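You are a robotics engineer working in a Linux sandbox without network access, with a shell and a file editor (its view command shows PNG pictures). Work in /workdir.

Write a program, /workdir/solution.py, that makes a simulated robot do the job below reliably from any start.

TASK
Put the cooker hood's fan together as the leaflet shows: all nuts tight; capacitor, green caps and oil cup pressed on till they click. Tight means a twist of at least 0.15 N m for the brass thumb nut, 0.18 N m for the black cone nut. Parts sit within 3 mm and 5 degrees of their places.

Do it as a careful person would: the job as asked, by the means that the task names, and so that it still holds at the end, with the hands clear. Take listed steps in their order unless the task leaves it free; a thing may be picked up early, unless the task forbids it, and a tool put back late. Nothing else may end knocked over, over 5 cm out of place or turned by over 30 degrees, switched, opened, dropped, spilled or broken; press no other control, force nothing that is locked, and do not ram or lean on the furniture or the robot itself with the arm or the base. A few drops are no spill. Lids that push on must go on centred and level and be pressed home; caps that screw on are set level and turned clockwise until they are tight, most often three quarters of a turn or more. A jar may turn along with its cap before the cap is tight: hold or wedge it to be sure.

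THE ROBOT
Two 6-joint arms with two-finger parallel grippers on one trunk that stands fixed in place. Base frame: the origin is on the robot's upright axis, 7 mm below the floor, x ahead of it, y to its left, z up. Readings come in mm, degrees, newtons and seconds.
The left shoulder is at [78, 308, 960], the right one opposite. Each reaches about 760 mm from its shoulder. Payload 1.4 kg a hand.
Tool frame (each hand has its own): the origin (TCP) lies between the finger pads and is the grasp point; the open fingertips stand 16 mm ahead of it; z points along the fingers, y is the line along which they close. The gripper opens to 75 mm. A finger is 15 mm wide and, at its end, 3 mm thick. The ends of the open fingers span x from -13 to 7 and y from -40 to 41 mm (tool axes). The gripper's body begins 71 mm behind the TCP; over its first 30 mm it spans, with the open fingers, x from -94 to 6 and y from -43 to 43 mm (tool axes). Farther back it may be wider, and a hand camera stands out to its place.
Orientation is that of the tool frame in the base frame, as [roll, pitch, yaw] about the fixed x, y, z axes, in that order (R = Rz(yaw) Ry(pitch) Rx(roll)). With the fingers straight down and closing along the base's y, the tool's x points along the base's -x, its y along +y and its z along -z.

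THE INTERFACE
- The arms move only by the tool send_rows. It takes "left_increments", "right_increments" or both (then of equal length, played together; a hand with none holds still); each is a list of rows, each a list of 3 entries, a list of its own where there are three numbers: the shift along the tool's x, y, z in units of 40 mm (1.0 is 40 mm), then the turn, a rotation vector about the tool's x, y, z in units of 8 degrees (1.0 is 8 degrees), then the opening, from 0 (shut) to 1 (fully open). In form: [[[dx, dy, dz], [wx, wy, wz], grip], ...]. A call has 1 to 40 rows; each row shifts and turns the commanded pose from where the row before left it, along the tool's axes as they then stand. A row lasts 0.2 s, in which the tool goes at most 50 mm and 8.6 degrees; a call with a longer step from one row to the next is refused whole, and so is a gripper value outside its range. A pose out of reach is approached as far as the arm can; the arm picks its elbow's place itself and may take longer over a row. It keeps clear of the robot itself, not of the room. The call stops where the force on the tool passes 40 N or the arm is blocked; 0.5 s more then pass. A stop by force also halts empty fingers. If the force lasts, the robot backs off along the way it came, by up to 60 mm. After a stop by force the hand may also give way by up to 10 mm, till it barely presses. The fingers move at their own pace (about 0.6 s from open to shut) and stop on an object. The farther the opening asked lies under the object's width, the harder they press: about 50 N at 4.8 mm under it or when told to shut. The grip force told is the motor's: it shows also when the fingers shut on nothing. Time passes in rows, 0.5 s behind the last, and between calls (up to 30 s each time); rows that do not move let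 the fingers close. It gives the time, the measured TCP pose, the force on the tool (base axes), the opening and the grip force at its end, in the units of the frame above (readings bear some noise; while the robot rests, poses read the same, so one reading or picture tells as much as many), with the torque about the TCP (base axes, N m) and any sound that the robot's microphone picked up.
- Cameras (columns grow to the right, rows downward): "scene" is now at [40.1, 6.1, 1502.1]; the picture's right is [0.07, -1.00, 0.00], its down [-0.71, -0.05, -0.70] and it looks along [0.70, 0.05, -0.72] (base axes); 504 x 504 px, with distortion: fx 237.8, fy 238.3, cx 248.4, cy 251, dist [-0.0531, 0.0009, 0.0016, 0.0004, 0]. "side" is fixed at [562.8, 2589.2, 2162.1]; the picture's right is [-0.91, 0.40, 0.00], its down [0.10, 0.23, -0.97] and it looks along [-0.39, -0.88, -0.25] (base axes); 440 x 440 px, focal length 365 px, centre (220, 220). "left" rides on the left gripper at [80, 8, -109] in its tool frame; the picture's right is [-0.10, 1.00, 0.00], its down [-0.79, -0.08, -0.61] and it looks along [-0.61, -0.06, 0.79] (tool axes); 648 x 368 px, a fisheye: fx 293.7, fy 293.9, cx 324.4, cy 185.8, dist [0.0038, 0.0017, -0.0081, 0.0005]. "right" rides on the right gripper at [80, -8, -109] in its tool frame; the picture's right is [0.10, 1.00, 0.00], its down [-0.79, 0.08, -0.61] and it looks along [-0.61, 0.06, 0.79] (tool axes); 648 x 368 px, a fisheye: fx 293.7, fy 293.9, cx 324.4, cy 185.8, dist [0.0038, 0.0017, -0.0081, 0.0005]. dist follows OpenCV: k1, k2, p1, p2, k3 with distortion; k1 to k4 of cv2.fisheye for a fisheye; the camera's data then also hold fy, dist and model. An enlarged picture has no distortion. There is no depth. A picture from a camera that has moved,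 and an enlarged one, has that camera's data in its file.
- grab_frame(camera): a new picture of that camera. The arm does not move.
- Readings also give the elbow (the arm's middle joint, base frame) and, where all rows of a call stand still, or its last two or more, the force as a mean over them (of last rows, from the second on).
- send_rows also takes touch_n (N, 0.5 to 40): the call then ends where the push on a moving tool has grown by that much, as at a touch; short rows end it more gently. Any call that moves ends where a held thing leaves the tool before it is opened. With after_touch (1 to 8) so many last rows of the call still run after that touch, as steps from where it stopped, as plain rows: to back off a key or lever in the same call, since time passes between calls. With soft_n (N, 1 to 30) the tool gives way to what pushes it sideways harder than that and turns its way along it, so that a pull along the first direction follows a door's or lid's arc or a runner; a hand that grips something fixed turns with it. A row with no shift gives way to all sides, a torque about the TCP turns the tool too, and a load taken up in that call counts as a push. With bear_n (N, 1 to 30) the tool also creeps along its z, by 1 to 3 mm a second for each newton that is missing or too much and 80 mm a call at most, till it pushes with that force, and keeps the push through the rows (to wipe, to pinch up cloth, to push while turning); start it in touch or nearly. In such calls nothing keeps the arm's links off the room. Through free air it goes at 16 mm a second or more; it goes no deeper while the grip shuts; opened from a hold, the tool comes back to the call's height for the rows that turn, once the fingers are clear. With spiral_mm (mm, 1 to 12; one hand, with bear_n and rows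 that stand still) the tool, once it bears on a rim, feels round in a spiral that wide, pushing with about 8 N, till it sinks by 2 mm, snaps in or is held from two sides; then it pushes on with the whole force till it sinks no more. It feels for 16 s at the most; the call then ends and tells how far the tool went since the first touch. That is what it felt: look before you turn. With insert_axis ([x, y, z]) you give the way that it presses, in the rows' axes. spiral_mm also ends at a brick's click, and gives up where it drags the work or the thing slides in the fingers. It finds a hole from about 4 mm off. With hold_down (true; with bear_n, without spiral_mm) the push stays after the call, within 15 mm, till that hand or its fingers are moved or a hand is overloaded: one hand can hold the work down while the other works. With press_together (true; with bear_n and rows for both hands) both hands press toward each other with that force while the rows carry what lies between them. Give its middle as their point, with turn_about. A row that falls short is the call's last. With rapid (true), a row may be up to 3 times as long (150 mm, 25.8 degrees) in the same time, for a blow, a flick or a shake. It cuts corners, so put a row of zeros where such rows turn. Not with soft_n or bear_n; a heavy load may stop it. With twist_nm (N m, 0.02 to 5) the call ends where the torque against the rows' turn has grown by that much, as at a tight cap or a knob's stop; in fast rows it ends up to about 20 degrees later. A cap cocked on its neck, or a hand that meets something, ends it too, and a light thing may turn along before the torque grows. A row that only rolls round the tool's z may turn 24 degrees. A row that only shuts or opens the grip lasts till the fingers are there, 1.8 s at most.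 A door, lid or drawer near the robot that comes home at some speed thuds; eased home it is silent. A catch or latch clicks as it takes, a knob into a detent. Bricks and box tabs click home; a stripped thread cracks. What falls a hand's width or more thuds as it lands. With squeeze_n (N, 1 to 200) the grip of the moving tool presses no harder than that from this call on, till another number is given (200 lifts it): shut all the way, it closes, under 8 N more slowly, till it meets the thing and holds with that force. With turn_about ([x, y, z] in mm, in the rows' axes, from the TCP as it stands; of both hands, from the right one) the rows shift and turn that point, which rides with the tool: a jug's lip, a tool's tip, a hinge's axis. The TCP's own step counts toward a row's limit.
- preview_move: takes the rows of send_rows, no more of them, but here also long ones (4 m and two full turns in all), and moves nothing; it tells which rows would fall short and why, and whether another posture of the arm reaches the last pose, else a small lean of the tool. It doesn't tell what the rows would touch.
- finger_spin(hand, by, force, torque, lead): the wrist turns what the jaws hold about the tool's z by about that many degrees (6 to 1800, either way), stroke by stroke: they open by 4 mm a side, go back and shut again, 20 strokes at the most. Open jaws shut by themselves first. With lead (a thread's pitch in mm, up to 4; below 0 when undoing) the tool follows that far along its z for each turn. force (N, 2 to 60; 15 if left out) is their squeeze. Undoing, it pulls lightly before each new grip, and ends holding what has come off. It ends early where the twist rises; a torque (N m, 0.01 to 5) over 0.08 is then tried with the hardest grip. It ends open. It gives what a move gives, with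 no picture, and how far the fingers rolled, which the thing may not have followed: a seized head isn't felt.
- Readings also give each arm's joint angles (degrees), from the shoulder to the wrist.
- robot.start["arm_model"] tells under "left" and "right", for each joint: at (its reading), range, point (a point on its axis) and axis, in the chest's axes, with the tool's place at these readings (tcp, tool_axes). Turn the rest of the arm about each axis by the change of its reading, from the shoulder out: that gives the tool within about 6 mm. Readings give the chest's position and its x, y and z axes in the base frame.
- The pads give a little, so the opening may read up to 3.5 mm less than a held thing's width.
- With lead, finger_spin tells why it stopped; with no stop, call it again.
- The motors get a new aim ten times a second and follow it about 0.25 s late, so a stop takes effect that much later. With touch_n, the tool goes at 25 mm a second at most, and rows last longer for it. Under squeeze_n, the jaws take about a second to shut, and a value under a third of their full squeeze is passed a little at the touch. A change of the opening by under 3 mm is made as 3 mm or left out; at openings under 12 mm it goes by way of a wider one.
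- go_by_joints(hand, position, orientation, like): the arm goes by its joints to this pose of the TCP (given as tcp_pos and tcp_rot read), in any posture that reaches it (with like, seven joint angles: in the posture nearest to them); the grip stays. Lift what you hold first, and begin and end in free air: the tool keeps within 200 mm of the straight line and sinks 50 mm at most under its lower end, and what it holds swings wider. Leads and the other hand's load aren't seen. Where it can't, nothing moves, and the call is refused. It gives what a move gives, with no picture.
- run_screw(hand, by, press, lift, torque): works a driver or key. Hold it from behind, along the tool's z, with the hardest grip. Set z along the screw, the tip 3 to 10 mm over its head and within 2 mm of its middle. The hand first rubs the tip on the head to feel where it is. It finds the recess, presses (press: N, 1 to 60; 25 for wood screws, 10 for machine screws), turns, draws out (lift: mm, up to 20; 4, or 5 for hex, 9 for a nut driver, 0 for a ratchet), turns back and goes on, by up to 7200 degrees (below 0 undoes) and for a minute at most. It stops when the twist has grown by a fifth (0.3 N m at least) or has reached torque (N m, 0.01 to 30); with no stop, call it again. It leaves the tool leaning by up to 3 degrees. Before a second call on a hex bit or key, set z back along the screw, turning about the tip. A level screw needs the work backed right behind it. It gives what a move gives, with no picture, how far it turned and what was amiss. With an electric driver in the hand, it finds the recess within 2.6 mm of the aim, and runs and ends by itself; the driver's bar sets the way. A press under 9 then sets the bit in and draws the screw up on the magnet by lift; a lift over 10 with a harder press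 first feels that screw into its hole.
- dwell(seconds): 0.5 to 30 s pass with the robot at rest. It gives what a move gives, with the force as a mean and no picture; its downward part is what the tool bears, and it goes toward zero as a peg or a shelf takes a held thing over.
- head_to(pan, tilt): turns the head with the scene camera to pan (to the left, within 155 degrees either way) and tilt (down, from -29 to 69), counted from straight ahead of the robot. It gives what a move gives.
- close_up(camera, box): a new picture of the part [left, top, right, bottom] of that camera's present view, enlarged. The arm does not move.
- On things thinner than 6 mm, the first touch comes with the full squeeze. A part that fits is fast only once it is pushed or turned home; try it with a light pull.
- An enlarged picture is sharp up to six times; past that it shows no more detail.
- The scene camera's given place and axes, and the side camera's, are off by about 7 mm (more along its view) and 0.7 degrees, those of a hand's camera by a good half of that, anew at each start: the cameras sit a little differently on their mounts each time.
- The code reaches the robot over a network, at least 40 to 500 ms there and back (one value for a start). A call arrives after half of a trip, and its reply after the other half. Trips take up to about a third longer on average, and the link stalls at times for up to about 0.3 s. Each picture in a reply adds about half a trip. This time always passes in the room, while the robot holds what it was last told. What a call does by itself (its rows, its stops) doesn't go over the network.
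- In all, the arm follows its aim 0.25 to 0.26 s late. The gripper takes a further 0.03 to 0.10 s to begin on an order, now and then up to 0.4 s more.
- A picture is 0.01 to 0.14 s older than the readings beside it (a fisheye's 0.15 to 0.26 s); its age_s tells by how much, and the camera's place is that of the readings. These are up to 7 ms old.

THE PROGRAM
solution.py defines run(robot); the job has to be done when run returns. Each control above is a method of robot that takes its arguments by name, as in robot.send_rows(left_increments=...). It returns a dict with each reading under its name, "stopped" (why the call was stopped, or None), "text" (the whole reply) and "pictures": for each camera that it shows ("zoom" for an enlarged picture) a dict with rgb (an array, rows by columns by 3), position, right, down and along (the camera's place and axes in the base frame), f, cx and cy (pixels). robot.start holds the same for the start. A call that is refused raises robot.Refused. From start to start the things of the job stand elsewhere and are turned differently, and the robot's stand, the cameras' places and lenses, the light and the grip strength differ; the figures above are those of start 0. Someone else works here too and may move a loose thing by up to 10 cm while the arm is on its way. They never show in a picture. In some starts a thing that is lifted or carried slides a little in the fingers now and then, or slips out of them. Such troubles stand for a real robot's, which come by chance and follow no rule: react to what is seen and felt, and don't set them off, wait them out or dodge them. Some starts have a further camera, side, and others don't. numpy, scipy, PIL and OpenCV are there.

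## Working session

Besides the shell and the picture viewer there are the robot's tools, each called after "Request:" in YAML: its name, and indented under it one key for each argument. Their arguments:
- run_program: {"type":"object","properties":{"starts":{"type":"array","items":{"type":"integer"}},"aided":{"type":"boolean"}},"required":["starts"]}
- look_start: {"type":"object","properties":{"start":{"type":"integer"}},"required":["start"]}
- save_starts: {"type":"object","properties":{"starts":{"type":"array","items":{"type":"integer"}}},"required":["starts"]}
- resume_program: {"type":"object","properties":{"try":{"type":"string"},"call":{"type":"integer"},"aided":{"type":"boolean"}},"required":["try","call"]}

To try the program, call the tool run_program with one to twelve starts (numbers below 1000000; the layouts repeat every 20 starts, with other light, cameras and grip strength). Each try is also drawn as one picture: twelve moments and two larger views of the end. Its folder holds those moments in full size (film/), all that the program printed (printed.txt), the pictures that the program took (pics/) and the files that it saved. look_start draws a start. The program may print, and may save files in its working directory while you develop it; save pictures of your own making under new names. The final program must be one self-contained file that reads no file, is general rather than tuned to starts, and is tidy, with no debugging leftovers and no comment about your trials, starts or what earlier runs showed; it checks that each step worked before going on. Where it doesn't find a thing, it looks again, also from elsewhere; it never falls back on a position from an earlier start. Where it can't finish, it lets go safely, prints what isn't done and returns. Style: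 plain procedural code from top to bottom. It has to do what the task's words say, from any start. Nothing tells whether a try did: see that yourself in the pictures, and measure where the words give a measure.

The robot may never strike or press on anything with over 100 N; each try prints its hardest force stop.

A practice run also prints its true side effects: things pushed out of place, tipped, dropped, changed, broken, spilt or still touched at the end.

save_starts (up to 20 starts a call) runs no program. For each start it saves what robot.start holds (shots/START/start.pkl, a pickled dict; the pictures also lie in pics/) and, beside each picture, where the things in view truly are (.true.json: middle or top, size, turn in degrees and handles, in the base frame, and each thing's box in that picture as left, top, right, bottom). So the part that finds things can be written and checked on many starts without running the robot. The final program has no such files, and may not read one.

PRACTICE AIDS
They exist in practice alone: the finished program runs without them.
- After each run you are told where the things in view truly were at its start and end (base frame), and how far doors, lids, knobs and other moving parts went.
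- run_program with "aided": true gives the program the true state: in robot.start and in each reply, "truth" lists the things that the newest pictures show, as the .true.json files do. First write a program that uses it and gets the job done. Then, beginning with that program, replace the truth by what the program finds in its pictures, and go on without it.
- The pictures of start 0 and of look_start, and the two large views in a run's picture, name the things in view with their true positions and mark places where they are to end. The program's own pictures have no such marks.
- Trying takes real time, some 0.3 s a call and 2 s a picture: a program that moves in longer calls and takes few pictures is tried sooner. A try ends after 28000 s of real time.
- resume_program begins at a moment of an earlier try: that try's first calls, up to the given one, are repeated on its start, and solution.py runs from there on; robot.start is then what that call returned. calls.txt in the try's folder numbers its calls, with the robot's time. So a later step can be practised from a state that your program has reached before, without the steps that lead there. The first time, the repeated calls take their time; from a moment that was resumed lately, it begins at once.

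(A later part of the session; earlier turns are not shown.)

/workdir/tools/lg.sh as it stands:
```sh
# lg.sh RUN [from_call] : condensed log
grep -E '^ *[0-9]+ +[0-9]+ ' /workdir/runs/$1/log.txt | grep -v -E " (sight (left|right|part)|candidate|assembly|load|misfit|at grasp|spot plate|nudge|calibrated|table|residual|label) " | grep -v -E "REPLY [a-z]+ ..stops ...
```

Request:
run_program:
  starts: [142,146,147,148,151,152,153,155,156,157,158,145]

```text
start 142: the program ran to its end; ended at 2302 s after 1280 calls; force stops 0; side effects: none; picture: runs/045_start142/film.png
truly, at the start (base frame, mm): fan back plate middle [557.0, 152.0, 803.0], turned -89.0 degrees; fan motor middle [390.0, -98.0, 784.0], turned 30.0 degrees; rubber mount middle [433.0, 353.0, 754.0], turned -106.0 degrees; rubber mount middle [378.0, 271.0, 744.0], turned 160.0 degrees; rubber mount middle [536.0, 435.0, 754.0], turned 45.0 degrees; white shaft spacer middle [522.0, -152.0, 754.0], turned 67.0 degrees; fan impeller middle [639.0, -59.0, 769.0], turned -102.0 degrees; fan housing middle [534.0, 592.0, 809.0], turned -177.0 degrees; grease guard middle [709.0, -239.0, 769.0], turned 132.0 degrees; brass thumb nut middle [392.0, 624.0, 747.0], turned -51.0 degrees; brass thumb nut middle [476.0, 436.0, 757.0], turned -39.0 degrees; brass thumb nut middle [584.0, 440.0, 757.0], turned -74.0 degrees; black cone nut middle [522.0, -96.0, 763.0], turned -18.0 degrees; green push cap middle [424.0, 401.0, 757.0], turned 93.0 degrees; green push cap middle [400.0, 319.0, 757.0], turned -104.0 degrees; green push cap middle [650.0, 370.0, 757.0], turned 34.0 degrees
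truly, at the end (base frame, mm): fan back plate middle [471.0, 125.0, 803.0], turned -87.0 degrees; fan motor middle [463.0, 139.0, 798.0], turned 33.0 degrees; rubber mount middle [437.0, 176.0, 756.0], turned -136.0 degrees; rubber mount middle [532.0, 128.0, 756.0], turned -171.0 degrees; rubber mount middle [443.0, 70.0, 756.0], turned 4.0 degrees; white shaft spacer middle [472.0, 125.0, 802.0], turned 117.0 degrees; fan impeller middle [472.0, 126.0, 829.0], turned -81.0 degrees; fan housing middle [470.0, 125.0, 811.0], turned -87.0 degrees; grease guard middle [472.0, 125.0, 885.0], turned 180.0 degrees; brass thumb nut middle [533.0, 128.0, 775.0], turned -169.0 degrees; brass thumb nut middle [437.0, 177.0, 775.0], turned -32.0 degrees; brass thumb nut middle [443.0, 70.0, 775.0], turned -47.0 degrees; black cone nut middle [472.0, 125.0, 841.0], turned -33.0 degrees; green push cap middle [501.0, 220.0, 867.0], turned 34.0 degrees; green push cap middle [510.0, 33.0, 867.0], turned -132.0 degrees; green push cap middle [371.0, 120.0, 867.0], turned 4.0 degrees
The fan is put together.

start 146: the program ran to its end; ended at 2174 s after 1167 calls; force stops 0; side effects: none; picture: runs/045_start146/film.png
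truly, at the start (base frame, mm): fan back plate middle [511.0, 121.0, 806.0], turned -76.0 degrees; fan motor middle [456.0, -117.0, 787.0], turned -166.0 degrees; rubber mount middle [513.0, 301.0, 757.0], turned -32.0 degrees; rubber mount middle [325.0, 294.0, 757.0], turned 155.0 degrees; rubber mount middle [281.0, 481.0, 757.0], turned 30.0 degrees; white shaft spacer middle [585.0, -364.0, 747.0], turned 141.0 degrees; fan impeller middle [613.0, -70.0, 772.0], turned -74.0 degrees; fan housing middle [474.0, 523.0, 812.0], turned 101.0 degrees; grease guard middle [722.0, -310.0, 769.0], turned -110.0 degrees; brass thumb nut middle [256.0, 577.0, 750.0], turned 87.0 degrees; brass thumb nut middle [282.0, 425.0, 760.0], turned -48.0 degrees; brass thumb nut middle [355.0, 365.0, 760.0], turned 156.0 degrees; black cone nut middle [518.0, -283.0, 766.0], turned 15.0 degrees; green push cap middle [262.0, 234.0, 750.0], turned 159.0 degrees; green push cap middle [566.0, 349.0, 760.0], turned -141.0 degrees; green push cap middle [488.0, 359.0, 760.0], turned 142.0 degrees
truly, at the end (base frame, mm): fan back plate middle [404.0, 75.0, 806.0], turned -77.0 degrees; fan motor middle [420.0, 79.0, 801.0], turned -77.0 degrees; rubber mount middle [386.0, 16.0, 759.0], turned -107.0 degrees; rubber mount middle [361.0, 120.0, 759.0], turned 126.0 degrees; rubber mount middle [464.0, 89.0, 759.0], turned -74.0 degrees; white shaft spacer middle [405.0, 75.0, 805.0], turned -145.0 degrees; fan impeller middle [405.0, 76.0, 832.0], turned -67.0 degrees; fan housing middle [474.0, 523.0, 812.0], turned 101.0 degrees; grease guard middle [721.0, -310.0, 769.0], turned -110.0 degrees; brass thumb nut middle [465.0, 89.0, 778.0], turned -2.0 degrees; brass thumb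 nut middle [362.0, 120.0, 778.0], turned -171.0 degrees; brass thumb nut middle [386.0, 15.0, 778.0], turned 42.0 degrees; black cone nut middle [390.0, 46.0, 827.0], turned -61.0 degrees; green push cap middle [262.0, 234.0, 750.0], turned 159.0 degrees; green push cap middle [566.0, 349.0, 760.0], turned -141.0 degrees; green push cap middle [488.0, 359.0, 760.0], turned 142.0 degrees
Stopped, as the cone nut was not found. Not done: cone nut, housing, green cap, green cap, green cap, grease guard, oil cup.

start 147: the program ran to its end; ended at 1144 s after 734 calls; force stops 0; side effects: hf mount0 is still touched; picture: runs/045_start147/film.png
truly, at the start (base frame, mm): fan back plate middle [581.0, -62.0, 810.0], turned -99.0 degrees; fan motor middle [464.0, -303.0, 792.0], turned -45.0 degrees; rubber mount middle [417.0, 285.0, 755.0], turned 85.0 degrees; rubber mount middle [423.0, 113.0, 761.0], turned 141.0 degrees; rubber mount middle [475.0, 286.0, 761.0], turned 176.0 degrees; white shaft spacer middle [360.0, -454.0, 755.0], turned -75.0 degrees; fan impeller middle [629.0, -284.0, 776.0], turned -94.0 degrees; fan housing middle [620.0, 288.0, 816.0], turned -94.0 degrees; grease guard middle [619.0, -484.0, 776.0], turned 102.0 degrees; brass thumb nut middle [462.0, 437.0, 755.0], turned -92.0 degrees; brass thumb nut middle [474.0, 350.0, 764.0], turned 131.0 degrees; brass thumb nut middle [531.0, 453.0, 754.0], turned -22.0 degrees; black cone nut middle [502.0, -535.0, 765.0], turned -41.0 degrees; green push cap middle [453.0, 199.0, 764.0], turned -71.0 degrees; green push cap middle [408.0, 183.0, 754.0], turned 53.0 degrees; brown oil cup middle [412.0, -532.0, 765.0], turned -107.0 degrees
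truly, at the end (base frame, mm): fan back plate middle [484.0, -39.0, 810.0], turned -93.0 degrees; fan motor middle [464.0, -303.0, 792.0], turned -45.0 degrees; rubber mount middle [451.0, 18.0, 789.0], turned -67.0 degrees; rubber mount middle [546.0, -42.0, 763.0], turned 93.0 degrees; rubber mount middle [426.0, -208.0, 761.0], turned 170.0 degrees; white shaft spacer middle [355.0, -453.0, 751.0], turned -72.0 degrees; fan impeller middle [629.0, -284.0, 776.0], turned -94.0 degrees; fan housing middle [609.0, 202.0, 816.0], turned -87.0 degrees; grease guard middle [619.0, -484.0, 776.0], turned 102.0 degrees; brass thumb nut middle [462.0, 437.0, 755.0], turned -92.0 degrees; brass thumb nut middle [474.0, 350.0, 764.0], turned 131.0 degrees; brass thumb nut middle [531.0, 453.0, 754.0], turned -22.0 degrees; black cone nut middle [504.0, -535.0, 765.0], turned -42.0 degrees; green push cap middle [453.0, 199.0, 764.0], turned -71.0 degrees; green push cap middle [408.0, 183.0, 754.0], turned 53.0 degrees; green push cap middle [674.0, 107.0, 764.0], turned 95.0 degrees
FAILED ')
                                                                                                 ^^^^^^^^^^^^^^^^^^^^^^^^^^^^
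Exception: dev limit

start 148: the program ran to its end; ended at 2715 s after 1401 calls; force stops 0; side effects: none; picture: runs/045_start148/film.png
truly, at the start (base frame, mm): fan back plate middle [521.0, 174.0, 813.0], turned 179.0 degrees; fan motor middle [419.0, -76.0, 794.0], turned -92.0 degrees; rubber mount middle [364.0, 300.0, 754.0], turned -126.0 degrees; rubber mount middle [630.0, 329.0, 764.0], turned -10.0 degrees; rubber mount middle [405.0, 453.0, 764.0], turned -91.0 degrees; white shaft spacer middle [494.0, -171.0, 764.0], turned 177.0 degrees; fan impeller middle [581.0, -54.0, 779.0], turned 15.0 degrees; fan housing middle [577.0, 561.0, 819.0], turned 75.0 degrees; grease guard middle [492.0, -326.0, 777.0], turned 82.0 degrees; brass thumb nut middle [406.0, 507.0, 767.0], turned -91.0 degrees; brass thumb nut middle [407.0, 559.0, 767.0], turned -91.0 degrees; brass thumb nut middle [392.0, 641.0, 767.0], turned 137.0 degrees; black cone nut middle [434.0, -187.0, 773.0], turned -92.0 degrees; green push cap middle [484.0, 355.0, 767.0], turned -91.0 degrees; green push cap middle [366.0, 584.0, 757.0], turned 47.0 degrees; green push cap middle [676.0, 329.0, 767.0], turned -121.0 degrees
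truly, at the end (base frame, mm): fan back plate middle [439.0, 144.0, 813.0], turned 175.0 degrees; fan motor middle [453.0, 151.0, 808.0], turned -65.0 degrees; rubber mount middle [433.0, 83.0, 766.0], turned -174.0 degrees; rubber mount middle [388.0, 180.0, 766.0], turned -57.0 degrees; rubber mount middle [495.0, 170.0, 766.0], turned -114.0 degrees; white shaft spacer middle [439.0, 144.0, 812.0], turned -150.0 degrees; fan impeller middle [439.0, 144.0, 839.0], turned 17.0 degrees; fan housing middle [439.0, 146.0, 821.0], turned 175.0 degrees; grease guard middle [439.0, 144.0, 895.0], turned 167.0 degrees; brass thumb nut middle [496.0, 170.0, 785.0], turned -91.0 degrees; brass thumb nut middle [389.0, 180.0, 785.0], turned -157.0 degrees; brass thumb nut middle [434.0, 82.0, 785.0], turned 1.0 degrees; black cone nut middle [439.0, 144.0, 851.0], turned -65.0 degrees; green push cap middle [530.0, 101.0, 877.0], turned -113.0 degrees; green push cap middle [343.0, 118.0, 877.0], turned 39.0 degrees; green push cap middle [449.0, 243.0, 877.0], turned -143.0 degrees
The fan is put together.

start 151: the program ran to its end; ended at 2122 s after 1147 calls; force stops 1, the hardest at 42 N; side effects: none; picture: runs/045_start151/film.png
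truly, at the start (base frame, mm): fan back plate middle [542.0, -40.0, 814.0], turned -99.0 degrees; fan motor middle [435.0, -270.0, 795.0], turned 13.0 degrees; rubber mount middle [488.0, 137.0, 765.0], turned -62.0 degrees; rubber mount middle [469.0, 191.0, 765.0], turned -40.0 degrees; rubber mount middle [469.0, 246.0, 765.0], turned 125.0 degrees; white shaft spacer middle [445.0, -374.0, 765.0], turned 137.0 degrees; fan impeller middle [616.0, -272.0, 780.0], turned -94.0 degrees; fan housing middle [649.0, 368.0, 820.0], turned -91.0 degrees; grease guard middle [647.0, -471.0, 780.0], turned -7.0 degrees; brass thumb nut middle [467.0, 459.0, 758.0], turned -9.0 degrees; brass thumb nut middle [452.0, 291.0, 768.0], turned -156.0 degrees; brass thumb nut middle [505.0, 381.0, 768.0], turned 171.0 degrees; black cone nut middle [526.0, -392.0, 774.0], turned 108.0 degrees; green push cap middle [623.0, 193.0, 768.0], turned 93.0 degrees; green push cap middle [559.0, 222.0, 768.0], turned 119.0 degrees; green push cap middle [729.0, 198.0, 768.0], turned 121.0 degrees
truly, at the end (base frame, mm): fan back plate middle [456.0, -202.0, 814.0], turned -89.0 degrees; fan motor middle [447.0, -188.0, 809.0], turned 31.0 degrees; rubber mount middle [425.0, -255.0, 767.0], turned -61.0 degrees; rubber mount middle [424.0, -149.0, 767.0], turned -54.0 degrees; white shaft spacer middle [454.0, -202.0, 813.0], turned -157.0 degrees; fan impeller middle [455.0, -202.0, 840.0], turned -92.0 degrees; fan housing middle [649.0, 368.0, 820.0], turned -91.0 degrees; grease guard middle [685.0, -587.0, 780.0], turned -3.0 degrees; brass thumb nut middle [424.0, -148.0, 786.0], turned 88.0 degrees; brass thumb nut middle [518.0, -201.0, 786.0], turned 165.0 degrees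; brass thumb nut middle [425.0, -256.0, 786.0], turned 81.0 degrees; black cone nut middle [455.0, -202.0, 859.0], turned 110.0 degrees; green push cap middle [623.0, 193.0, 768.0], turned 93.0 degrees; green push cap middle [559.0, 222.0, 768.0], turned 119.0 degrees; green push cap middle [729.0, 198.0, 768.0], turned 121.0 degrees; brown oil cup middle [542.0, -634.0, 773.0], turned 122.0 degrees
Stopped, as the back plate was lost. Not done: cone nut, housing, green cap, green cap, green cap, grease guard, oil cup.

start 152: the program ran to its end; ended at 2407 s after 1221 calls; force stops 1, the hardest at 40 N; side effects: none; picture: runs/045_start152/film.png
truly, at the start (base frame, mm): fan back plate middle [522.0, 198.0, 798.0], turned 13.0 degrees; fan motor middle [458.0, -152.0, 779.0], turned -170.0 degrees; rubber mount middle [429.0, 432.0, 749.0], turned 71.0 degrees; rubber mount middle [294.0, 382.0, 739.0], turned -114.0 degrees; rubber mount middle [347.0, 665.0, 739.0], turned 31.0 degrees; white shaft spacer middle [373.0, 27.0, 739.0], turned -135.0 degrees; fan impeller middle [645.0, -14.0, 764.0], turned -78.0 degrees; fan housing middle [556.0, 573.0, 804.0], turned -164.0 degrees; grease guard middle [737.0, -207.0, 764.0], turned -54.0 degrees; brass thumb nut middle [305.0, 648.0, 742.0], turned 36.0 degrees; brass thumb nut middle [338.0, 533.0, 752.0], turned 42.0 degrees; brass thumb nut middle [272.0, 606.0, 752.0], turned -168.0 degrees; black cone nut middle [446.0, -315.0, 748.0], turned -58.0 degrees; green push cap middle [371.0, 423.0, 752.0], turned 146.0 degrees; green push cap middle [595.0, 407.0, 752.0], turned 154.0 degrees; green push cap middle [389.0, 351.0, 752.0], turned -106.0 degrees
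truly, at the end (base frame, mm): fan back plate middle [436.0, 162.0, 798.0], turned 22.0 degrees; fan motor middle [452.0, 159.0, 793.0], turned -98.0 degrees; rubber mount middle [497.0, 153.0, 751.0], turned 46.0 degrees; rubber mount middle [397.0, 113.0, 751.0], turned 116.0 degrees; rubber mount middle [413.0, 219.0, 751.0], turned -21.0 degrees; white shaft spacer middle [436.0, 161.0, 797.0], turned -122.0 degrees; fan impeller middle [437.0, 161.0, 824.0], turned -59.0 degrees; fan housing middle [436.0, 161.0, 806.0], turned 22.0 degrees; grease guard middle [436.0, 162.0, 880.0], turned 20.0 degrees; brass thumb nut middle [398.0, 113.0, 770.0], turned -20.0 degrees; brass thumb nut middle [498.0, 153.0, 770.0], turned -26.0 degrees; brass thumb nut middle [413.0, 219.0, 770.0], turned 80.0 degrees; black cone nut middle [436.0, 161.0, 836.0], turned -35.0 degrees; green push cap middle [511.0, 229.0, 862.0], turned 138.0 degrees; green push cap middle [474.0, 69.0, 862.0], turned 85.0 degrees; green push cap middle [336.0, 159.0, 862.0], turned -131.0 degrees
The fan is put together.

start 153: the program ran to its end; ended at 2759 s after 1260 calls; force stops 0; side effects: none; picture: runs/045_start153/film.png
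truly, at the start (base frame, mm): fan back plate middle [554.0, -70.0, 801.0], turned -97.0 degrees; fan motor middle [347.0, -257.0, 782.0], turned 58.0 degrees; rubber mount middle [361.0, 113.0, 742.0], turned -29.0 degrees; rubber mount middle [501.0, 76.0, 745.0], turned 172.0 degrees; rubber mount middle [420.0, 224.0, 752.0], turned -97.0 degrees; white shaft spacer middle [529.0, -458.0, 752.0], turned 73.0 degrees; fan impeller middle [556.0, -304.0, 767.0], turned 160.0 degrees; fan housing middle [618.0, 368.0, 807.0], turned -44.0 degrees; grease guard middle [621.0, -527.0, 764.0], turned 84.0 degrees; brass thumb nut middle [427.0, 278.0, 755.0], turned -97.0 degrees; brass thumb nut middle [417.0, 346.0, 755.0], turned 83.0 degrees; brass thumb nut middle [428.0, 397.0, 755.0], turned -64.0 degrees; black cone nut middle [526.0, -516.0, 761.0], turned 174.0 degrees; green push cap middle [522.0, 143.0, 755.0], turned -169.0 degrees; green push cap middle [594.0, 152.0, 755.0], turned 127.0 degrees; green push cap middle [569.0, 70.0, 743.0], turned 170.0 degrees
truly, at the end (base frame, mm): fan back plate middle [442.0, -42.0, 801.0], turned -96.0 degrees; fan motor middle [433.0, -56.0, 796.0], turned 144.0 degrees; rubber mount middle [503.0, -48.0, 754.0], turned -22.0 degrees; rubber mount middle [405.0, -93.0, 754.0], turned -122.0 degrees; rubber mount middle [417.0, 14.0, 754.0], turned -106.0 degrees; white shaft spacer middle [441.0, -43.0, 799.0], turned 123.0 degrees; fan impeller middle [441.0, -43.0, 826.0], turned -177.0 degrees; fan housing middle [440.0, -43.0, 809.0], turned -96.0 degrees; grease guard middle [442.0, -42.0, 883.0], turned 133.0 degrees; brass thumb nut middle [406.0, -92.0, 773.0], turned -173.0 degrees; brass thumb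 nut middle [504.0, -49.0, 773.0], turned 39.0 degrees; brass thumb nut middle [417.0, 14.0, 773.0], turned -154.0 degrees; black cone nut middle [442.0, -43.0, 838.0], turned -140.0 degrees; green push cap middle [486.0, 48.0, 865.0], turned 173.0 degrees; green push cap middle [343.0, -32.0, 865.0], turned 92.0 degrees; green push cap middle [466.0, -139.0, 865.0], turned -154.0 degrees
The fan is put together.

start 155: the program ran to its end; ended at 2101 s after 1142 calls; force stops 0; side effects: none; picture: runs/045_start155/film.png
truly, at the start (base frame, mm): fan back plate middle [542.0, 205.0, 804.0], turned -81.0 degrees; fan motor middle [455.0, -21.0, 785.0], turned 163.0 degrees; rubber mount middle [488.0, 371.0, 755.0], turned 83.0 degrees; rubber mount middle [342.0, 405.0, 755.0], turned -81.0 degrees; rubber mount middle [335.0, 452.0, 755.0], turned -81.0 degrees; white shaft spacer middle [485.0, -141.0, 755.0], turned 131.0 degrees; fan impeller middle [651.0, -73.0, 770.0], turned 109.0 degrees; fan housing middle [483.0, 510.0, 810.0], turned -81.0 degrees; grease guard middle [692.0, -259.0, 768.0], turned -118.0 degrees; brass thumb nut middle [319.0, 501.0, 758.0], turned 165.0 degrees; brass thumb nut middle [389.0, 652.0, 758.0], turned -62.0 degrees; brass thumb nut middle [295.0, 652.0, 749.0], turned 103.0 degrees; black cone nut middle [392.0, -197.0, 754.0], turned -151.0 degrees; green push cap middle [650.0, 402.0, 747.0], turned 82.0 degrees; green push cap middle [294.0, 431.0, 748.0], turned -29.0 degrees; green push cap middle [528.0, 344.0, 747.0], turned -160.0 degrees
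truly, at the end (base frame, mm): fan back plate middle [440.0, 172.0, 804.0], turned -81.0 degrees; fan motor middle [434.0, 158.0, 799.0], turned 159.0 degrees; rubber mount middle [418.0, 114.0, 757.0], turned 34.0 degrees; rubber mount middle [501.0, 181.0, 757.0], turned -128.0 degrees; rubber mount middle [401.0, 219.0, 757.0], turned -61.0 degrees; white shaft spacer middle [440.0, 172.0, 803.0], turned 143.0 degrees; fan impeller middle [440.0, 173.0, 830.0], turned 131.0 degrees; fan housing middle [485.0, 510.0, 810.0], turned -80.0 degrees; grease guard middle [692.0, -259.0, 768.0], turned -118.0 degrees; brass thumb nut middle [401.0, 220.0, 776.0], turned 47.0 degrees; brass thumb nut middle [419.0, 114.0, 776.0], turned -113.0 degrees; brass thumb nut middle [502.0, 182.0, 776.0], turned 33.0 degrees; black cone nut middle [440.0, 172.0, 849.0], turned -109.0 degrees; green push cap middle [294.0, 431.0, 748.0], turned -29.0 degrees; green push cap middle [528.0, 344.0, 747.0], turned -160.0 degrees; brown oil cup middle [568.0, -260.0, 763.0], turned 162.0 degrees
Stopped, as the cone nut was not found. Not done: cone nut, housing, green cap, green cap, green cap, grease guard, oil cup.

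start 156: the program ran to its end; ended at 2267 s after 1060 calls; force stops 0; side effects: none; picture: runs/045_start156/film.png
truly, at the start (base frame, mm): fan back plate middle [613.0, 120.0, 804.0], turned 176.0 degrees; fan motor middle [401.0, -121.0, 785.0], turned 14.0 degrees; rubber mount middle [410.0, 256.0, 745.0], turned -114.0 degrees; rubber mount middle [655.0, 294.0, 755.0], turned 126.0 degrees; rubber mount middle [457.0, 399.0, 755.0], turned -92.0 degrees; white shaft spacer middle [457.0, -335.0, 755.0], turned 109.0 degrees; fan impeller middle [605.0, -143.0, 770.0], turned 167.0 degrees; fan housing middle [643.0, 496.0, 810.0], turned 129.0 degrees; grease guard middle [704.0, -335.0, 767.0], turned 17.0 degrees; brass thumb nut middle [459.0, 453.0, 758.0], turned -92.0 degrees; brass thumb nut middle [461.0, 545.0, 758.0], turned 25.0 degrees; brass thumb nut middle [460.0, 609.0, 748.0], turned 100.0 degrees; black cone nut middle [441.0, -246.0, 764.0], turned 72.0 degrees; green push cap middle [420.0, 424.0, 748.0], turned 72.0 degrees; green push cap middle [449.0, 313.0, 758.0], turned -84.0 degrees; green push cap middle [704.0, 272.0, 758.0], turned 51.0 degrees
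truly, at the end (base frame, mm): fan back plate middle [506.0, 97.0, 804.0], turned 171.0 degrees; fan motor middle [493.0, 106.0, 799.0], turned 51.0 degrees; rubber mount middle [496.0, 36.0, 757.0], turned 150.0 degrees; rubber mount middle [457.0, 135.0, 757.0], turned 88.0 degrees; rubber mount middle [563.0, 119.0, 757.0], turned 13.0 degrees; white shaft spacer middle [457.0, -335.0, 755.0], turned 109.0 degrees; fan impeller middle [464.0, -135.0, 770.0], turned 162.0 degrees; fan housing middle [643.0, 496.0, 810.0], turned 129.0 degrees; grease guard middle [704.0, -335.0, 767.0], turned 17.0 degrees; brass thumb nut middle [564.0, 119.0, 776.0], turned 166.0 degrees; brass thumb nut middle [458.0, 136.0, 776.0], turned -71.0 degrees; brass thumb nut middle [496.0, 36.0, 776.0], turned -95.0 degrees; black cone nut middle [441.0, -246.0, 764.0], turned 72.0 degrees; green push cap middle [420.0, 424.0, 748.0], turned 72.0 degrees; green push cap middle [449.0, 313.0, 758.0], turned -84.0 degrees; green push cap middle [704.0, 272.0, 758.0], turned 51.0 degrees
Stopped, as the spacer could not be put on. Not done: spacer, impeller, cone nut, housing, green cap, green cap, green cap, grease guard, oil cup.

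start 157: the program ran to its end; ended at 2754 s after 1485 calls; force stops 1, the hardest at 40 N; side effects: none; picture: runs/045_start157/film.png
truly, at the start (base frame, mm): fan back plate middle [567.0, -41.0, 798.0], turned -99.0 degrees; fan motor middle [422.0, -271.0, 779.0], turned -95.0 degrees; rubber mount middle [524.0, 168.0, 749.0], turned 116.0 degrees; rubber mount middle [362.0, 275.0, 739.0], turned 147.0 degrees; rubber mount middle [406.0, 455.0, 739.0], turned -132.0 degrees; white shaft spacer middle [487.0, -376.0, 749.0], turned -165.0 degrees; fan impeller middle [597.0, -275.0, 764.0], turned -95.0 degrees; fan housing middle [572.0, 301.0, 804.0], turned -93.0 degrees; grease guard middle [634.0, -476.0, 764.0], turned 118.0 degrees; brass thumb nut middle [406.0, 295.0, 752.0], turned -93.0 degrees; brass thumb nut middle [417.0, 245.0, 752.0], turned -167.0 degrees; brass thumb nut middle [496.0, 458.0, 742.0], turned 72.0 degrees; black cone nut middle [391.0, -400.0, 758.0], turned -88.0 degrees; green push cap middle [443.0, 118.0, 752.0], turned 88.0 degrees; green push cap middle [370.0, 341.0, 742.0], turned -8.0 degrees; green push cap middle [676.0, 120.0, 752.0], turned -163.0 degrees
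truly, at the end (base frame, mm): fan back plate middle [455.0, -18.0, 798.0], turned -96.0 degrees; fan motor middle [470.0, -20.0, 793.0], turned -96.0 degrees; rubber mount middle [518.0, -25.0, 751.0], turned 110.0 degrees; rubber mount middle [430.0, 38.0, 751.0], turned 123.0 degrees; white shaft spacer middle [454.0, -19.0, 796.0], turned -123.0 degrees; fan impeller middle [454.0, -18.0, 823.0], turned -51.0 degrees; fan housing middle [454.0, -18.0, 806.0], turned -95.0 degrees; grease guard middle [454.0, -18.0, 880.0], turned 175.0 degrees; brass thumb nut middle [517.0, -24.0, 769.0], turned -136.0 degrees; brass thumb nut middle [430.0, 38.0, 770.0], turned 162.0 degrees; brass thumb nut middle [419.0, -68.0, 769.0], turned 154.0 degrees; black cone nut middle [455.0, -19.0, 835.0], turned -46.0 degrees; green push cap middle [499.0, 72.0, 862.0], turned 97.0 degrees; green push cap middle [480.0, -115.0, 862.0], turned -65.0 degrees; green push cap middle [356.0, -8.0, 862.0], turned -179.0 degrees; brown oil cup middle [454.0, -18.0, 900.0], turned -63.0 degrees
The fan is put together.

start 158: the program ran to its end; ended at 2334 s after 1285 calls; force stops 0; side effects: none; picture: runs/045_start158/film.png
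truly, at the start (base frame, mm): fan back plate middle [454.0, 269.0, 815.0], turned -82.0 degrees; fan motor middle [324.0, 7.0, 796.0], turned -86.0 degrees; rubber mount middle [296.0, 470.0, 766.0], turned -146.0 degrees; rubber mount middle [237.0, 305.0, 756.0], turned -124.0 degrees; rubber mount middle [267.0, 734.0, 756.0], turned 107.0 degrees; white shaft spacer middle [396.0, -169.0, 766.0], turned 45.0 degrees; fan impeller middle [540.0, 47.0, 781.0], turned -83.0 degrees; fan housing middle [520.0, 657.0, 821.0], turned 74.0 degrees; grease guard middle [613.0, -184.0, 778.0], turned -9.0 degrees; brass thumb nut middle [254.0, 541.0, 769.0], turned 33.0 degrees; brass thumb nut middle [252.0, 623.0, 769.0], turned -83.0 degrees; brass thumb nut middle [231.0, 706.0, 769.0], turned -36.0 degrees; black cone nut middle [305.0, -207.0, 765.0], turned -145.0 degrees; green push cap middle [539.0, 454.0, 769.0], turned -75.0 degrees; green push cap middle [277.0, 408.0, 769.0], turned 3.0 degrees; green push cap middle [312.0, 420.0, 769.0], turned -61.0 degrees
truly, at the end (base frame, mm): fan back plate middle [407.0, 241.0, 815.0], turned -78.0 degrees; fan motor middle [421.0, 245.0, 810.0], turned -78.0 degrees; rubber mount middle [386.0, 182.0, 768.0], turned -163.0 degrees; rubber mount middle [467.0, 254.0, 768.0], turned 154.0 degrees; rubber mount middle [365.0, 287.0, 768.0], turned 9.0 degrees; white shaft spacer middle [406.0, 241.0, 814.0], turned 64.0 degrees; fan impeller middle [405.0, 242.0, 841.0], turned -71.0 degrees; fan housing middle [404.0, 241.0, 823.0], turned -78.0 degrees; grease guard middle [406.0, 241.0, 897.0], turned 81.0 degrees; brass thumb nut middle [387.0, 182.0, 787.0], turned -37.0 degrees; brass thumb nut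 middle [365.0, 288.0, 787.0], turned 179.0 degrees; brass thumb nut middle [467.0, 254.0, 787.0], turned -138.0 degrees; black cone nut middle [406.0, 242.0, 853.0], turned -112.0 degrees; green push cap middle [309.0, 221.0, 879.0], turned -100.0 degrees; green push cap middle [459.0, 156.0, 879.0], turned -107.0 degrees; green push cap middle [421.0, 340.0, 879.0], turned -95.0 degrees
The fan is put together.

start 145: the program ran to its end; ended at 253 s after 127 calls; force stops 0; side effects: none; picture: runs/045_start145/film.png
truly, at the start (base frame, mm): fan back plate middle [427.0, 80.0, 802.0], turned 100.0 degrees; fan motor middle [375.0, -165.0, 784.0], turned -81.0 degrees; rubber mount middle [179.0, 528.0, 743.0], turned 58.0 degrees; rubber mount middle [293.0, 225.0, 753.0], turned -69.0 degrees; rubber mount middle [275.0, 390.0, 753.0], turned 38.0 degrees; white shaft spacer middle [399.0, -352.0, 753.0], turned -63.0 degrees; fan impeller middle [547.0, -102.0, 768.0], turned -83.0 degrees; fan housing middle [444.0, 504.0, 808.0], turned 4.0 degrees; grease guard middle [663.0, -328.0, 765.0], turned -171.0 degrees; brass thumb nut middle [259.0, 539.0, 746.0], turned -57.0 degrees; brass thumb nut middle [236.0, 436.0, 756.0], turned -82.0 degrees; brass thumb nut middle [297.0, 469.0, 756.0], turned -120.0 degrees; black cone nut middle [333.0, -290.0, 762.0], turned 166.0 degrees; green push cap middle [581.0, 257.0, 745.0], turned 89.0 degrees; green push cap middle [323.0, 278.0, 756.0], turned 114.0 degrees; green push cap middle [450.0, 292.0, 756.0], turned 19.0 degrees
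truly, at the end (base frame, mm): fan back plate middle [407.0, 69.0, 802.0], turned 100.0 degrees; fan motor middle [375.0, -165.0, 784.0], turned -81.0 degrees; rubber mount middle [179.0, 528.0, 743.0], turned 58.0 degrees; rubber mount middle [293.0, 225.0, 753.0], turned -69.0 degrees; rubber mount middle [275.0, 390.0, 753.0], turned 38.0 degrees; white shaft spacer middle [399.0, -352.0, 753.0], turned -63.0 degrees; fan impeller middle [547.0, -102.0, 768.0], turned -83.0 degrees; fan housing middle [444.0, 504.0, 808.0], turned 4.0 degrees; grease guard middle [663.0, -328.0, 765.0], turned -171.0 degrees; brass thumb nut middle [259.0, 539.0, 746.0], turned -57.0 degrees; brass thumb nut middle [236.0, 436.0, 756.0], turned -82.0 degrees; brass thumb nut middle [297.0, 469.0, 756.0], turned -120.0 degrees; black cone nut middle [333.0, -290.0, 762.0], turned 166.0 degrees; green push cap middle [581.0, 257.0, 745.0], turned 89.0 degrees; green push cap middle [323.0, 278.0, 756.0], turned 114.0 degrees; green push cap middle [450.0, 292.0, 756.0], turned 19.0 degrees
Stopped, as there is no room to set the capacitor down. Not done: capacitor, rubber mount, rubber mount, rubber mount, motor, thumb nut, thumb nut, thumb nut, spacer, impeller, cone nut, housing, green cap, green cap, green cap, grease guard, oil cup.
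```

```bash
cd /workdir; cp -r src tmp/src_045; sh tools/lg.sh 045_start145 95 | tail -30; sed -n 175,384p src/m8_handle.py
```

```text
99 STATE stock cpu 43.96
99 PULL right [-2.36 65.32 33.14] 24.0 [-28.37 -12.6 0. ] [-28.64 -11.16 0. 0. 0. 1.36]
109 find plate 46 0.75
109 pulled [-20.89 -10.26 0.41 0.01 0.12 0.49]
109 STATE plate cpu 46.07
109 ==== STEP 0 capacitor
111 inspect capacitor right 47 0.65 90.38 [3.11 5.65 -1.73]
111 PLAN capacitor None {'left': 11, 'right': 999} 47.29
111 PICK right capacitor (270, 96, 1) [309.55 -189.27 749.33]
117 closed capacitor 33.1 34.0
119 SET DOWN right [427.13 -263.06 755.5 ] 90.0
119 SET DOWN right [377.62 -495.09 745.5 ] 90.0
119 SET DOWN right [424.34 -238.16 755.5 ] 90.0
119 SET DOWN right [501.23 -251.3 755.5 ] 90.0
119 SET DOWN right [513.16 -350.2 755.5 ] 90.0
119 Traceback (most recent call last):
119 SET DOWN right [309.87 -188.85 748.8 ] 91.26
122 REPLY right ['the right forearm leant on something, up to 5 N']
124 down 4.38

def let_go(hand, extra):
    arm = ARM[hand]
    part, arm['part'] = arm['part'], None
    part['pose'], part['doubt'] = tool_now(hand) @ arm['hold'], spread(1, 1, 1, 3, 3, 3)
    set_jaws(hand, arm['held_width'] + extra)


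def rise(hand, height, speed=12):
    return glide(hand, shifted(tool_now(hand), height * UP), speed)


def lift(hand, height):
    """Raises the hand, and learns a big part's weight from how far the arm falls short."""
    part, goal = ARM[hand]['part'], shifted(tool_now(hand), height * UP)
    wanted = joints_for(hand, goal, -2.5)
    for _ in range(3):
        glide(hand, goal)
        if wanted is None or part is None or part['kind'] not in BIG_KINDS:
            break
        sag = sag_per_newton(hand, wanted)
        extra = sag @ (wanted - ARM[hand]['q']) / (sag @ sag)
        part['weight'] = min(max(part.get('weight', 0) + extra, 0), 10)
        note('weight', part['weight'], wanted - ARM[hand]['q'], sag)  #DEV
        if extra < 1.5:
            break


def take_hold(hand, part, grasp):
    """Grips a part where it lies; tells whether the hand has it."""
    arm, kind = ARM[hand], part['kind']
    note('PICK', hand, kind, grasp, part['pose'][:3, 3])  #DEV
    arm['opening'] = open_width(kind, grasp)
    tool = picking_pose(kind, part['pose'], grasp)
    if tool is None or not travel(hand, joints_for(hand, shifted(tool, 28 * UP), -3)):
        return False
    grip = invert(part['pose']) @ tool
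    if not sight_part(hand, part, spread(2, 2, 1, 1, 1, 1)):
        WORLD['surprise'] = middle_of(part)
        return False
    arrived = glide(hand, part['pose'] @ grip, 8)
    trim(hand, part['pose'] @ grip, 1)
    if arrived and sight_part(hand, part, spread(1, 1, 0.3, 0.5, 0.5, 0.5)):
        trim(hand, part['pose'] @ grip, 0.8)
        note('at grasp', difference(part['pose'] @ grip, tool_now(hand)))  #DEV
        if is_near(hand, part['pose'] @ grip, 5) and close_on(hand, part, grip_width(kind, grasp), GRIPS[kind][3]):
            pads = apply(arm['hold'] @ grip, PAD)
            squared = turned_about(arm['hold'], pads, swing((arm['hold'] @ grip)[:3, 1], (0, 1, 0)))
            arm['hold'] = shifted(squared, (0, -pads[1], 0))
            view = photograph_load(hand)
            sight_load(hand, view)
            show(view, 'held', (model_of(kind), tool_now(hand) @ arm['hold']))  #DEV
            return True
    WORLD['surprise'] = middle_of(part)
    rise(hand, 28)
    return False


def pick(hand, part, grasp):
    if take_hold(hand, part, grasp):
        lift(hand, 28)
    return is_holding(hand)


def free_spots(part, hands):
    """Flat places with room for a part, those that suit these hands first."""
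    shape = SHAPES[part['kind']]
    girth = shape['girth' if part['kind'] in BIG_KINDS else 'size']
    foot = min(girth, 81)
    points = obstacles(part)
    needed = np.where(points[:, 2] > WORLD['table'] + 55, girth, foot)
    spots = []
    for depth in np.arange(WORLD['edge'], WORLD['foot'][1], 25):
        for across in np.arange(WORLD['right'] - 125, WORLD['left'], 25):
            spot = apply(WORLD['bench'], (depth, across, 0))
            room = (np.hypot(*(points - spot).T[:2]) - needed).min()
            levels = levels_near(spot, foot + 12)
            off_plate = np.abs(apply(invert(WORLD['plate']['pose']), spot)[:2]).max() > PLATE_SLAB[0]
            if room > 22 and len(levels) == 1 and off_plate and abs(across) > 130 + girth and on_bench(spot, foot + 45):
                strain = sum(abs(length((spot - shoulder(hand))[:2]) - 370) for hand in hands)
                spots.append((strain - 2 * min(room, 90), (*spot[:2], levels[0])))
    chosen = []
    for _, spot in sorted(spots):
        if all(math.dist(spot, other) > 45 for other in chosen):
            chosen.append(np.array(spot))
    return chosen[:14]


def setting_down(hand, part, grasp, quarters, spots, wanted):
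    """Where a part in this grasp can be set down so that wanted holds: the tool's pose, or None.

    quarters is 0 for upright, 1 or -1 for on its side, and 2 or -2 for upside down.
    """
    kind = part['kind']
    tilt = grasp[1]
    exact = tilt - 90 * quarters
    pitches = [pitch for pitch in dict.fromkeys((exact, min(max(exact, -35), 46)))
               if abs(pitch - exact) < (3 if kind in BIG_KINDS else 14) and -46 < pitch < 70]
    if is_endwise(kind, grasp) and quarters != 1:
        return None
    grip, centre = grasp_pose(kind, grasp), SHAPES[kind]['centre']
    for spot, pitch in itertools.product(spots, pitches):
        points = obstacles(part, near=spot)
        for yaw in heading(spot - shoulder(hand)) + np.array([0, 25, -25, 50, -50, 75, -75, 100, -100]):
            released, resting = [rot_z(yaw) @ rot_y(angle) @ facing(kind, grasp).T for angle in (tilt - pitch, 90 * quarters)]
            tool = pose(released, spot + resting_height(kind, released) * UP - released @ centre) @ grip
            frame = pose(resting, spot + resting_height(kind, resting) * UP - resting @ centre)
            cost = posture_cost(hand, [shifted(tool, height * UP) for height in (2.5, 30)], open_width(kind, grasp), points)
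            if cost is not None and cost < 12 and wanted(frame):
                return tool @ invert(grip)
    return None


def room_below(hand, level):
    """How far the hand can sink till its load is at this level, or till it nears the ground itself."""
    arm, tool = ARM[hand], tool_now(hand)
    corners = np.vstack([BODY_CORNERS, finger_corners(arm['width'], 1), finger_corners(arm['width'], -1)])
    lowest = apply(tool @ arm['hold'], SHAPES[arm['part']['kind']]['skin'])[:, 2].min()
    return min(lowest - level, gap_to_ground(apply(tool, corners)) - 2.5)


def set_down(hand, frame):
    """Sets the held part down at frame and lets go of it, unless something is in the way."""
    arm = ARM[hand]
    note('SET DOWN', hand, frame[:3, 3], tilt_of(frame))  #DEV
    level = apply(frame, SHAPES[arm['part']['kind']]['skin'])[:, 2].min()
    pivoted = angle_between(arm['hold'][:3, 2], arm['first_hold'][:3, 2]) > 12
    above = joints_for(hand, shifted(frame @ invert(arm['first_hold' if pivoted else 'hold']), 22 * UP), -3)
    if not (travel(hand, above) and is_holding(hand)):
        return
    sight_load(hand, photograph_load(hand))
    for _ in range(3):
        drop = room_below(hand, level)
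        if drop < 4:
            trim(hand, shifted(tool_now(hand), -drop * UP), 0.6, 2)
            break
        rise(hand, 1 - drop, 6)
    note('down', room_below(hand, level))  #DEV
    if room_below(hand, level) < 14:
        let_go(hand, 12)
    else:
        WORLD['surprise'] = frame[:3, 3]
    rise(hand, 30)


def put_aside(hand, grasp):
    """Empties a hand: its part goes to a free spot, or else back to where it was taken from."""
    for attempt in range(4):
        if not is_holding(hand):
            return
        part = ARM[hand]['part']
        small = part['kind'] not in BIG_KINDS
        if small:
            review()
        spots = free_spots(part, [hand])[3 * attempt:]
        targets = (setting_down(hand, part, grasp, quarters, spots, lambda frame: True)
                   for quarters in (0, small * round(grasp[1] / 90)))
        set_down(hand, next((target for target in targets if target is not None), part['pose']))
    if is_holding(hand):
        raise RuntimeError('there is no room to set the %s down' % ARM[hand]['part']['kind'])


def tilts_near(frame):
    return [tilt for tilt in range(-174, 181, 6) if abs(abs(tilt) - tilt_of(frame)) < 56]


def regrasp(part, placers, wanted):
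    """Takes a part and sets it down nearer to upright, or else where it is easier to get at."""
    frame = part['pose'] = levelled(part)
    lying = round(tilt_of(frame) / 90)
    options = {hand: picks(hand, part, frame, tilts_near(frame)) for hand in SIDE}

    def can_be_turned_up(at):
        tilts = (48, 54, -48, -42) if tilt_of(at) < 135 else (144, 138, -138, -132)
        return any(picks(hand, part, at, tilts) for hand in placers)

    aims = [(0, wanted), (1, can_be_turned_up), (2, can_be_turned_up)][:lying + 1] + [(lying, lambda at: True)]
    for turns, suits in aims:
        for hand in sorted(SIDE, key=lambda hand: options[hand][:1] or [(999,)]):
            spots = free_spots(part, {hand, placers[0]}) if options[hand] else []
            best = {grasp[1:]: (cost, grasp) for cost, grasp in reversed(options[hand])}
            for _, grasp in sorted(best.values()):
                target = setting_down(hand, part, grasp, turns if grasp[1] > 0 else -turns, spots, suits)
                if target is not None:
                    if pick(hand, part, grasp):
                        set_down(hand, target)
                        put_aside(hand, grasp)
                    return True
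    note('NO REGRASP', part['kind'], {hand: len(options[hand]) for hand in SIDE})  #DEV
    return False


def move_away(part):
    hands = sorted(SIDE, key=lambda hand: reach_to(hand, part))
    return not inspect(part) or regrasp(part, hands, lambda at: length((at - part['pose'])[:2, 3]) > 90)


def make_room_for(part):
    """Moves the loose neighbour that keeps most grasps off a part."""
    frame = levelled(part)

    def grasps_without(*others):
        return sum(len(picks(hand, part, frame, tilts_near(frame), *others)) for hand in SIDE)

    def distance(other):
        return length(middle_of(other) - middle_of(part)) - SHAPES[other['kind']]['girth']

    others = sorted([other for other in loose() if other is not part and distance(other) < 170], key=distance)
    if grasps_without(*others) > grasps_without():
        move_away(max(others, key=grasps_without))
```

```bash
cd /workdir && cat src/m4_paths.py; awk '($2+0>=111 && $2+0<=125)' runs/045_start145/log.txt | grep -v -E "nudge" | sed -E 's/ +/ /g' | cut -c1-200 | head -40; sed -n 112,122p runs/045_start145/calls.txt | cut -c1-200
```

```text
# ------------------------------------------------------------ keeping clear

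# The gripper's body, its motor and wrist, the camera's stalk and the camera.
HAND_BOXES = np.array([[(-96, -45, -103), (8, 45, -66)], [(-79, -35, -215), (-9, 35, -101)],
                       [(-12, -15, -128), (80, 15, -112)],
                       [(78, -23, -139), (98, 23, -100)], [(69, -23, -129), (107, 23, -109)]], float)
FINGER_DEPTHS = np.array([0, 3, 8, 14, 27.6, 56, 66, 73, 87])           # back from the tip
FINGER_THICKNESS = np.array([2.3, 3, 3.9, 4.9, 7.3, 19.4, 23.6, 27, 27])
FINGER_BACK = np.array([-6.3, -8.4, -11.8, -16, -25.3, -45, -59, -93, -93])
FINGER_TIP = 16.0
HOME = np.array([-25.0, -15, 100, 75, 90, 0])
BODY_CORNERS = np.vstack([box_corners(box) for box in HAND_BOXES])
FINGER_CORNERS = np.array([(x, y, FINGER_TIP - depth)
                           for depth, thickness, back in zip(FINGER_DEPTHS, FINGER_THICKNESS, FINGER_BACK)
                           for x in (7, 0, back) for y in (0, thickness)])


def finger_corners(width, side):
    return (FINGER_CORNERS + (0, width / 2, 0)) * (1, side, 1)


def gap_to_hand(points, width):
    """Least distance from the hand to points given in the tool's frame."""
    points = points[(np.abs(points - (5, 0, -100)) < (130, 95, 145)).all(axis=1)]
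    if not len(points):
        return 25.0
    x, out, depth = points[:, 0], np.abs(points[:, 1]) - width / 2, FINGER_TIP - points[:, 2]
    fingers = np.max([-depth, x - 7, (np.interp(depth, FINGER_DEPTHS, FINGER_BACK) - x) * 0.82, -out,
                      out - np.interp(depth, FINGER_DEPTHS, FINGER_THICKNESS), depth - 87], axis=0)
    boxes = np.maximum(HAND_BOXES[:, :1] - points, points - HAND_BOXES[:, 1:]).max(axis=2)
    return min(fingers.min(), boxes.min())


def gap_to_robot(points):
    """Least distance to the room that the robot keeps free round its crossbar and its shoulders."""
    x, y, z = points[:, 0], np.abs(points[:, 1]) - 300, points[:, 2]
    crossbar = np.sqrt((x + 30) ** 2 + np.maximum(y - 120, 0) ** 2 + (z - 830) ** 2).min() - 213
    return min(crossbar, np.sqrt((x - 60) ** 2 + y ** 2 + (z - 920) ** 2).min() - 110)


def slabs():
    """The low things that lie on the table, each as its pose and its far top corner."""
    return WORLD['mats'] + [(WORLD['plate']['pose'], PLATE_SLAB)]


def gap_to_ground(points):
    """Least distance to table, mats and plate; from above, 2 mm closer counts as the same."""
    gap = points[:, 2].min() - WORLD['table'] + 2
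    for frame, corner in slabs():
        local = apply(invert(frame), points)
        beside = (np.abs(local[:, :2]) - corner[:2]).max(axis=1)
        gap = min(gap, np.maximum(beside, local[:, 2] - corner[2] + 2).min())
    return gap


def pose_of(thing):
    """A fitted part rides with the plate."""
    return WORLD['plate']['pose'] @ thing['seat'] if 'seat' in thing else thing['pose']


def middle_of(thing):
    return apply(pose_of(thing), SHAPES[thing['kind']]['centre'])


def reach_to(hand, thing):
    return length((middle_of(thing) - shoulder(hand))[:2])


def things(*but):
    """All known things that no hand holds."""
    left_out = [id(thing) for thing in but] + [id(arm['part']) for arm in ARM.values()]
    return [thing for thing in [WORLD['plate']] + WORLD['parts'] if id(thing) not in left_out]


def obstacles(*but, near=None):
    skins = [apply(pose_of(thing), SHAPES[thing['kind']]['skin']) for thing in things(*but)]
    points = np.vstack(skins + [WORLD['walls']])
    return points if near is None else points[np.linalg.norm(points - near, axis=1) < 230]


def clearance(tool, width, points, load=None):
    """Least distance of the hand, and of its load (shape and hold), from everything."""
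    local = apply(invert(tool), points)
    corners = apply(tool, np.vstack([BODY_CORNERS, finger_corners(width, 1), finger_corners(width, -1)]))
    gap = min(gap_to_hand(local, width), gap_to_ground(corners), gap_to_robot(corners))
    if load:
        shape, hold = load
        x, y, z = apply(invert(hold), local).T
        around = np.max([np.hypot(x, y) - shape['girth'], -z, z - shape['height']], axis=0)
        gap = min(gap, around.min(initial=99), gap_to_ground(apply(tool @ hold, shape['skin'][::5])))
    return gap


def load_of(hand):
    part = ARM[hand]['part']
    return part and (SHAPES[part['kind']], ARM[hand]['hold'])


def stepping_stones(hand, q):
    """Postures above and nearer than q, through which a path may go."""
    tool = tool_at(hand, q)
    outward = rot_z(-SIDE[hand] * q[0])
    stones = [np.r_[q[0], -5, 85, 60, 90, q[5] / 2], np.r_[q[0], HOME[1:]]]
    for rise, back in ((30, 0), (70, 0), (120, 0), (50, 60), (130, 60), (200, 40), (200, 130)):
        for pitch in (0, 8, 16, 28, 45):
            leaning = turned_about(tool, tool[:3, 3], rotation_of(-pitch * outward[:, 1]))
            stone = joints_for(hand, shifted(leaning, rise * UP - back * outward[:, 0]), 2)
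            if stone is not None:
                stones.append(stone)
                break
    return stones


def find_path(hand, goal, margin):
    """The shortest clear way over stepping stones, as joint-space corners, or None."""
    arm = ARM[hand]
    points, load, width = obstacles(), load_of(hand), max(arm['width'], arm['opening'])
    nodes = [arm['q'], goal] + stepping_stones(hand, arm['q']) + stepping_stones(hand, goal)
    frames = [tool_at(hand, q) for q in nodes]
    ends = [(frame[:3, 3], clearance(frame, width, points, load) - 1) for frame in frames[:2]]

    def span(i, j):
        step = difference(frames[i], frames[j])
        return length(step[:3]) + 2 * length(step[3:])

    def is_clear(i, j):
        for q in np.linspace(nodes[i], nodes[j], 2 + int(span(i, j) / 14))[1:]:
            tool = tool_at(hand, q)
            needed = min([margin] + [gap + 0.2 * length(tool[:3, 3] - end) for end, gap in ends])
            if clearance(tool, width, points, load) < needed:
                return False
        return True

    queue, reached = [(0.0, 0.0, [0])], set()
    while queue:
        _, cost, route = heapq.heappop(queue)
        here = route[-1]
        if here in reached or (here and not is_clear(route[-2], here)):
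            continue
        if here == 1:
            return [nodes[i] for i in route]
        reached.add(here)
        for there in set(range(len(nodes))) - reached:
            total = cost + span(here, there) + 20
            heapq.heappush(queue, (total + span(there, 1), total, route + [there]))
    return None


def travel(hand, goal):
    """Takes an arm to these joint angles, clear of all known things and of the other arm; tells whether it got there."""
    if goal is None:
        return False
    if goal is not HOME and np.abs(ARM[OTHER[hand]]['q'] - HOME).max() > 10:
        travel(OTHER[hand], HOME)
    for _ in range(2):
        corners = find_path(hand, goal, 22) or find_path(hand, goal, 8)
        if not corners:
            note('NO PATH', hand, ARM[hand]['q'], goal)  #DEV
            return False
        if follow(hand, paced(hand, corners, 40)) and is_near(hand, tool_at(hand, goal), 20):
            return True
        note('BUMP', hand, difference(tool_at(hand, goal), tool_now(hand)))  #DEV
        dropped = ARM[hand]['part'] and not is_holding(hand)
        WORLD['surprise'] = tool_now(hand)[:3, 3]
        glide(hand, shifted(tool_now(hand), (8, 0, 35)))
        if dropped or goal is not HOME:
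            break
    return False


def park():
    for hand in SIDE:
        if np.abs(ARM[hand]['q'] - HOME).max() > 10:
            travel(hand, HOME)
 223 111 label [-1.44 -4.21] 0.18
 223 111 inspect capacitor right 47 0.65 90.38 [ 3.11 5.65 -1.73]
 223 111 PLAN capacitor None {'left': np.float64(11.081859638729236), 'right': 999} 47.29
 223 111 PICK right capacitor (270, 96, 1) [ 309.55 -189.27 749.33]
 228 113 sight part 48 0.48 [-0.1 1.99 1.6 -1.93 -0.15 -0.19]
 230 115 sight part 49 0.55 [ 0.41 -1.57 -2.12 -0.96 -0.09 -0.54]
 232 116 at grasp [-0.17 -0.07 0.39 -0.79 -0.2 -0.37]
 233 117 closed capacitor 33.1 34.0
 233 118 load 50 0.91 [ 0.14 -0.3 0.38 -0.96 -32.71 -0.62]
 236 119 SET DOWN right [ 427.13 -263.06 755.5 ] 90.0
 236 119 SET DOWN right [ 377.62 -495.09 745.5 ] 90.0
 236 119 SET DOWN right [ 424.34 -238.16 755.5 ] 90.0
 236 119 SET DOWN right [ 501.23 -251.3 755.5 ] 90.0
 236 119 SET DOWN right [ 513.16 -350.2 755.5 ] 90.0
 236 119 Traceback (most recent call last):
 236 119 SET DOWN right [ 309.87 -188.85 748.8 ] 91.26
 240 121 load 51 0.96 [ 0. 0.03 -0.1 0.06 -0.02 -0.02]
 242 122 REPLY right ['the right forearm leant on something, up to 5 N']
 245 124 down 4.38
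112 228.1 s send_rows
113 228.2 s close_up
114 230.5 s send_rows
115 230.6 s close_up
116 231.7 s send_rows
117 233.3 s send_rows
118 233.4 s close_up
119 236.3 s send_rows
120 239.5 s send_rows
121 239.6 s close_up
122 241.7 s send_rows
```

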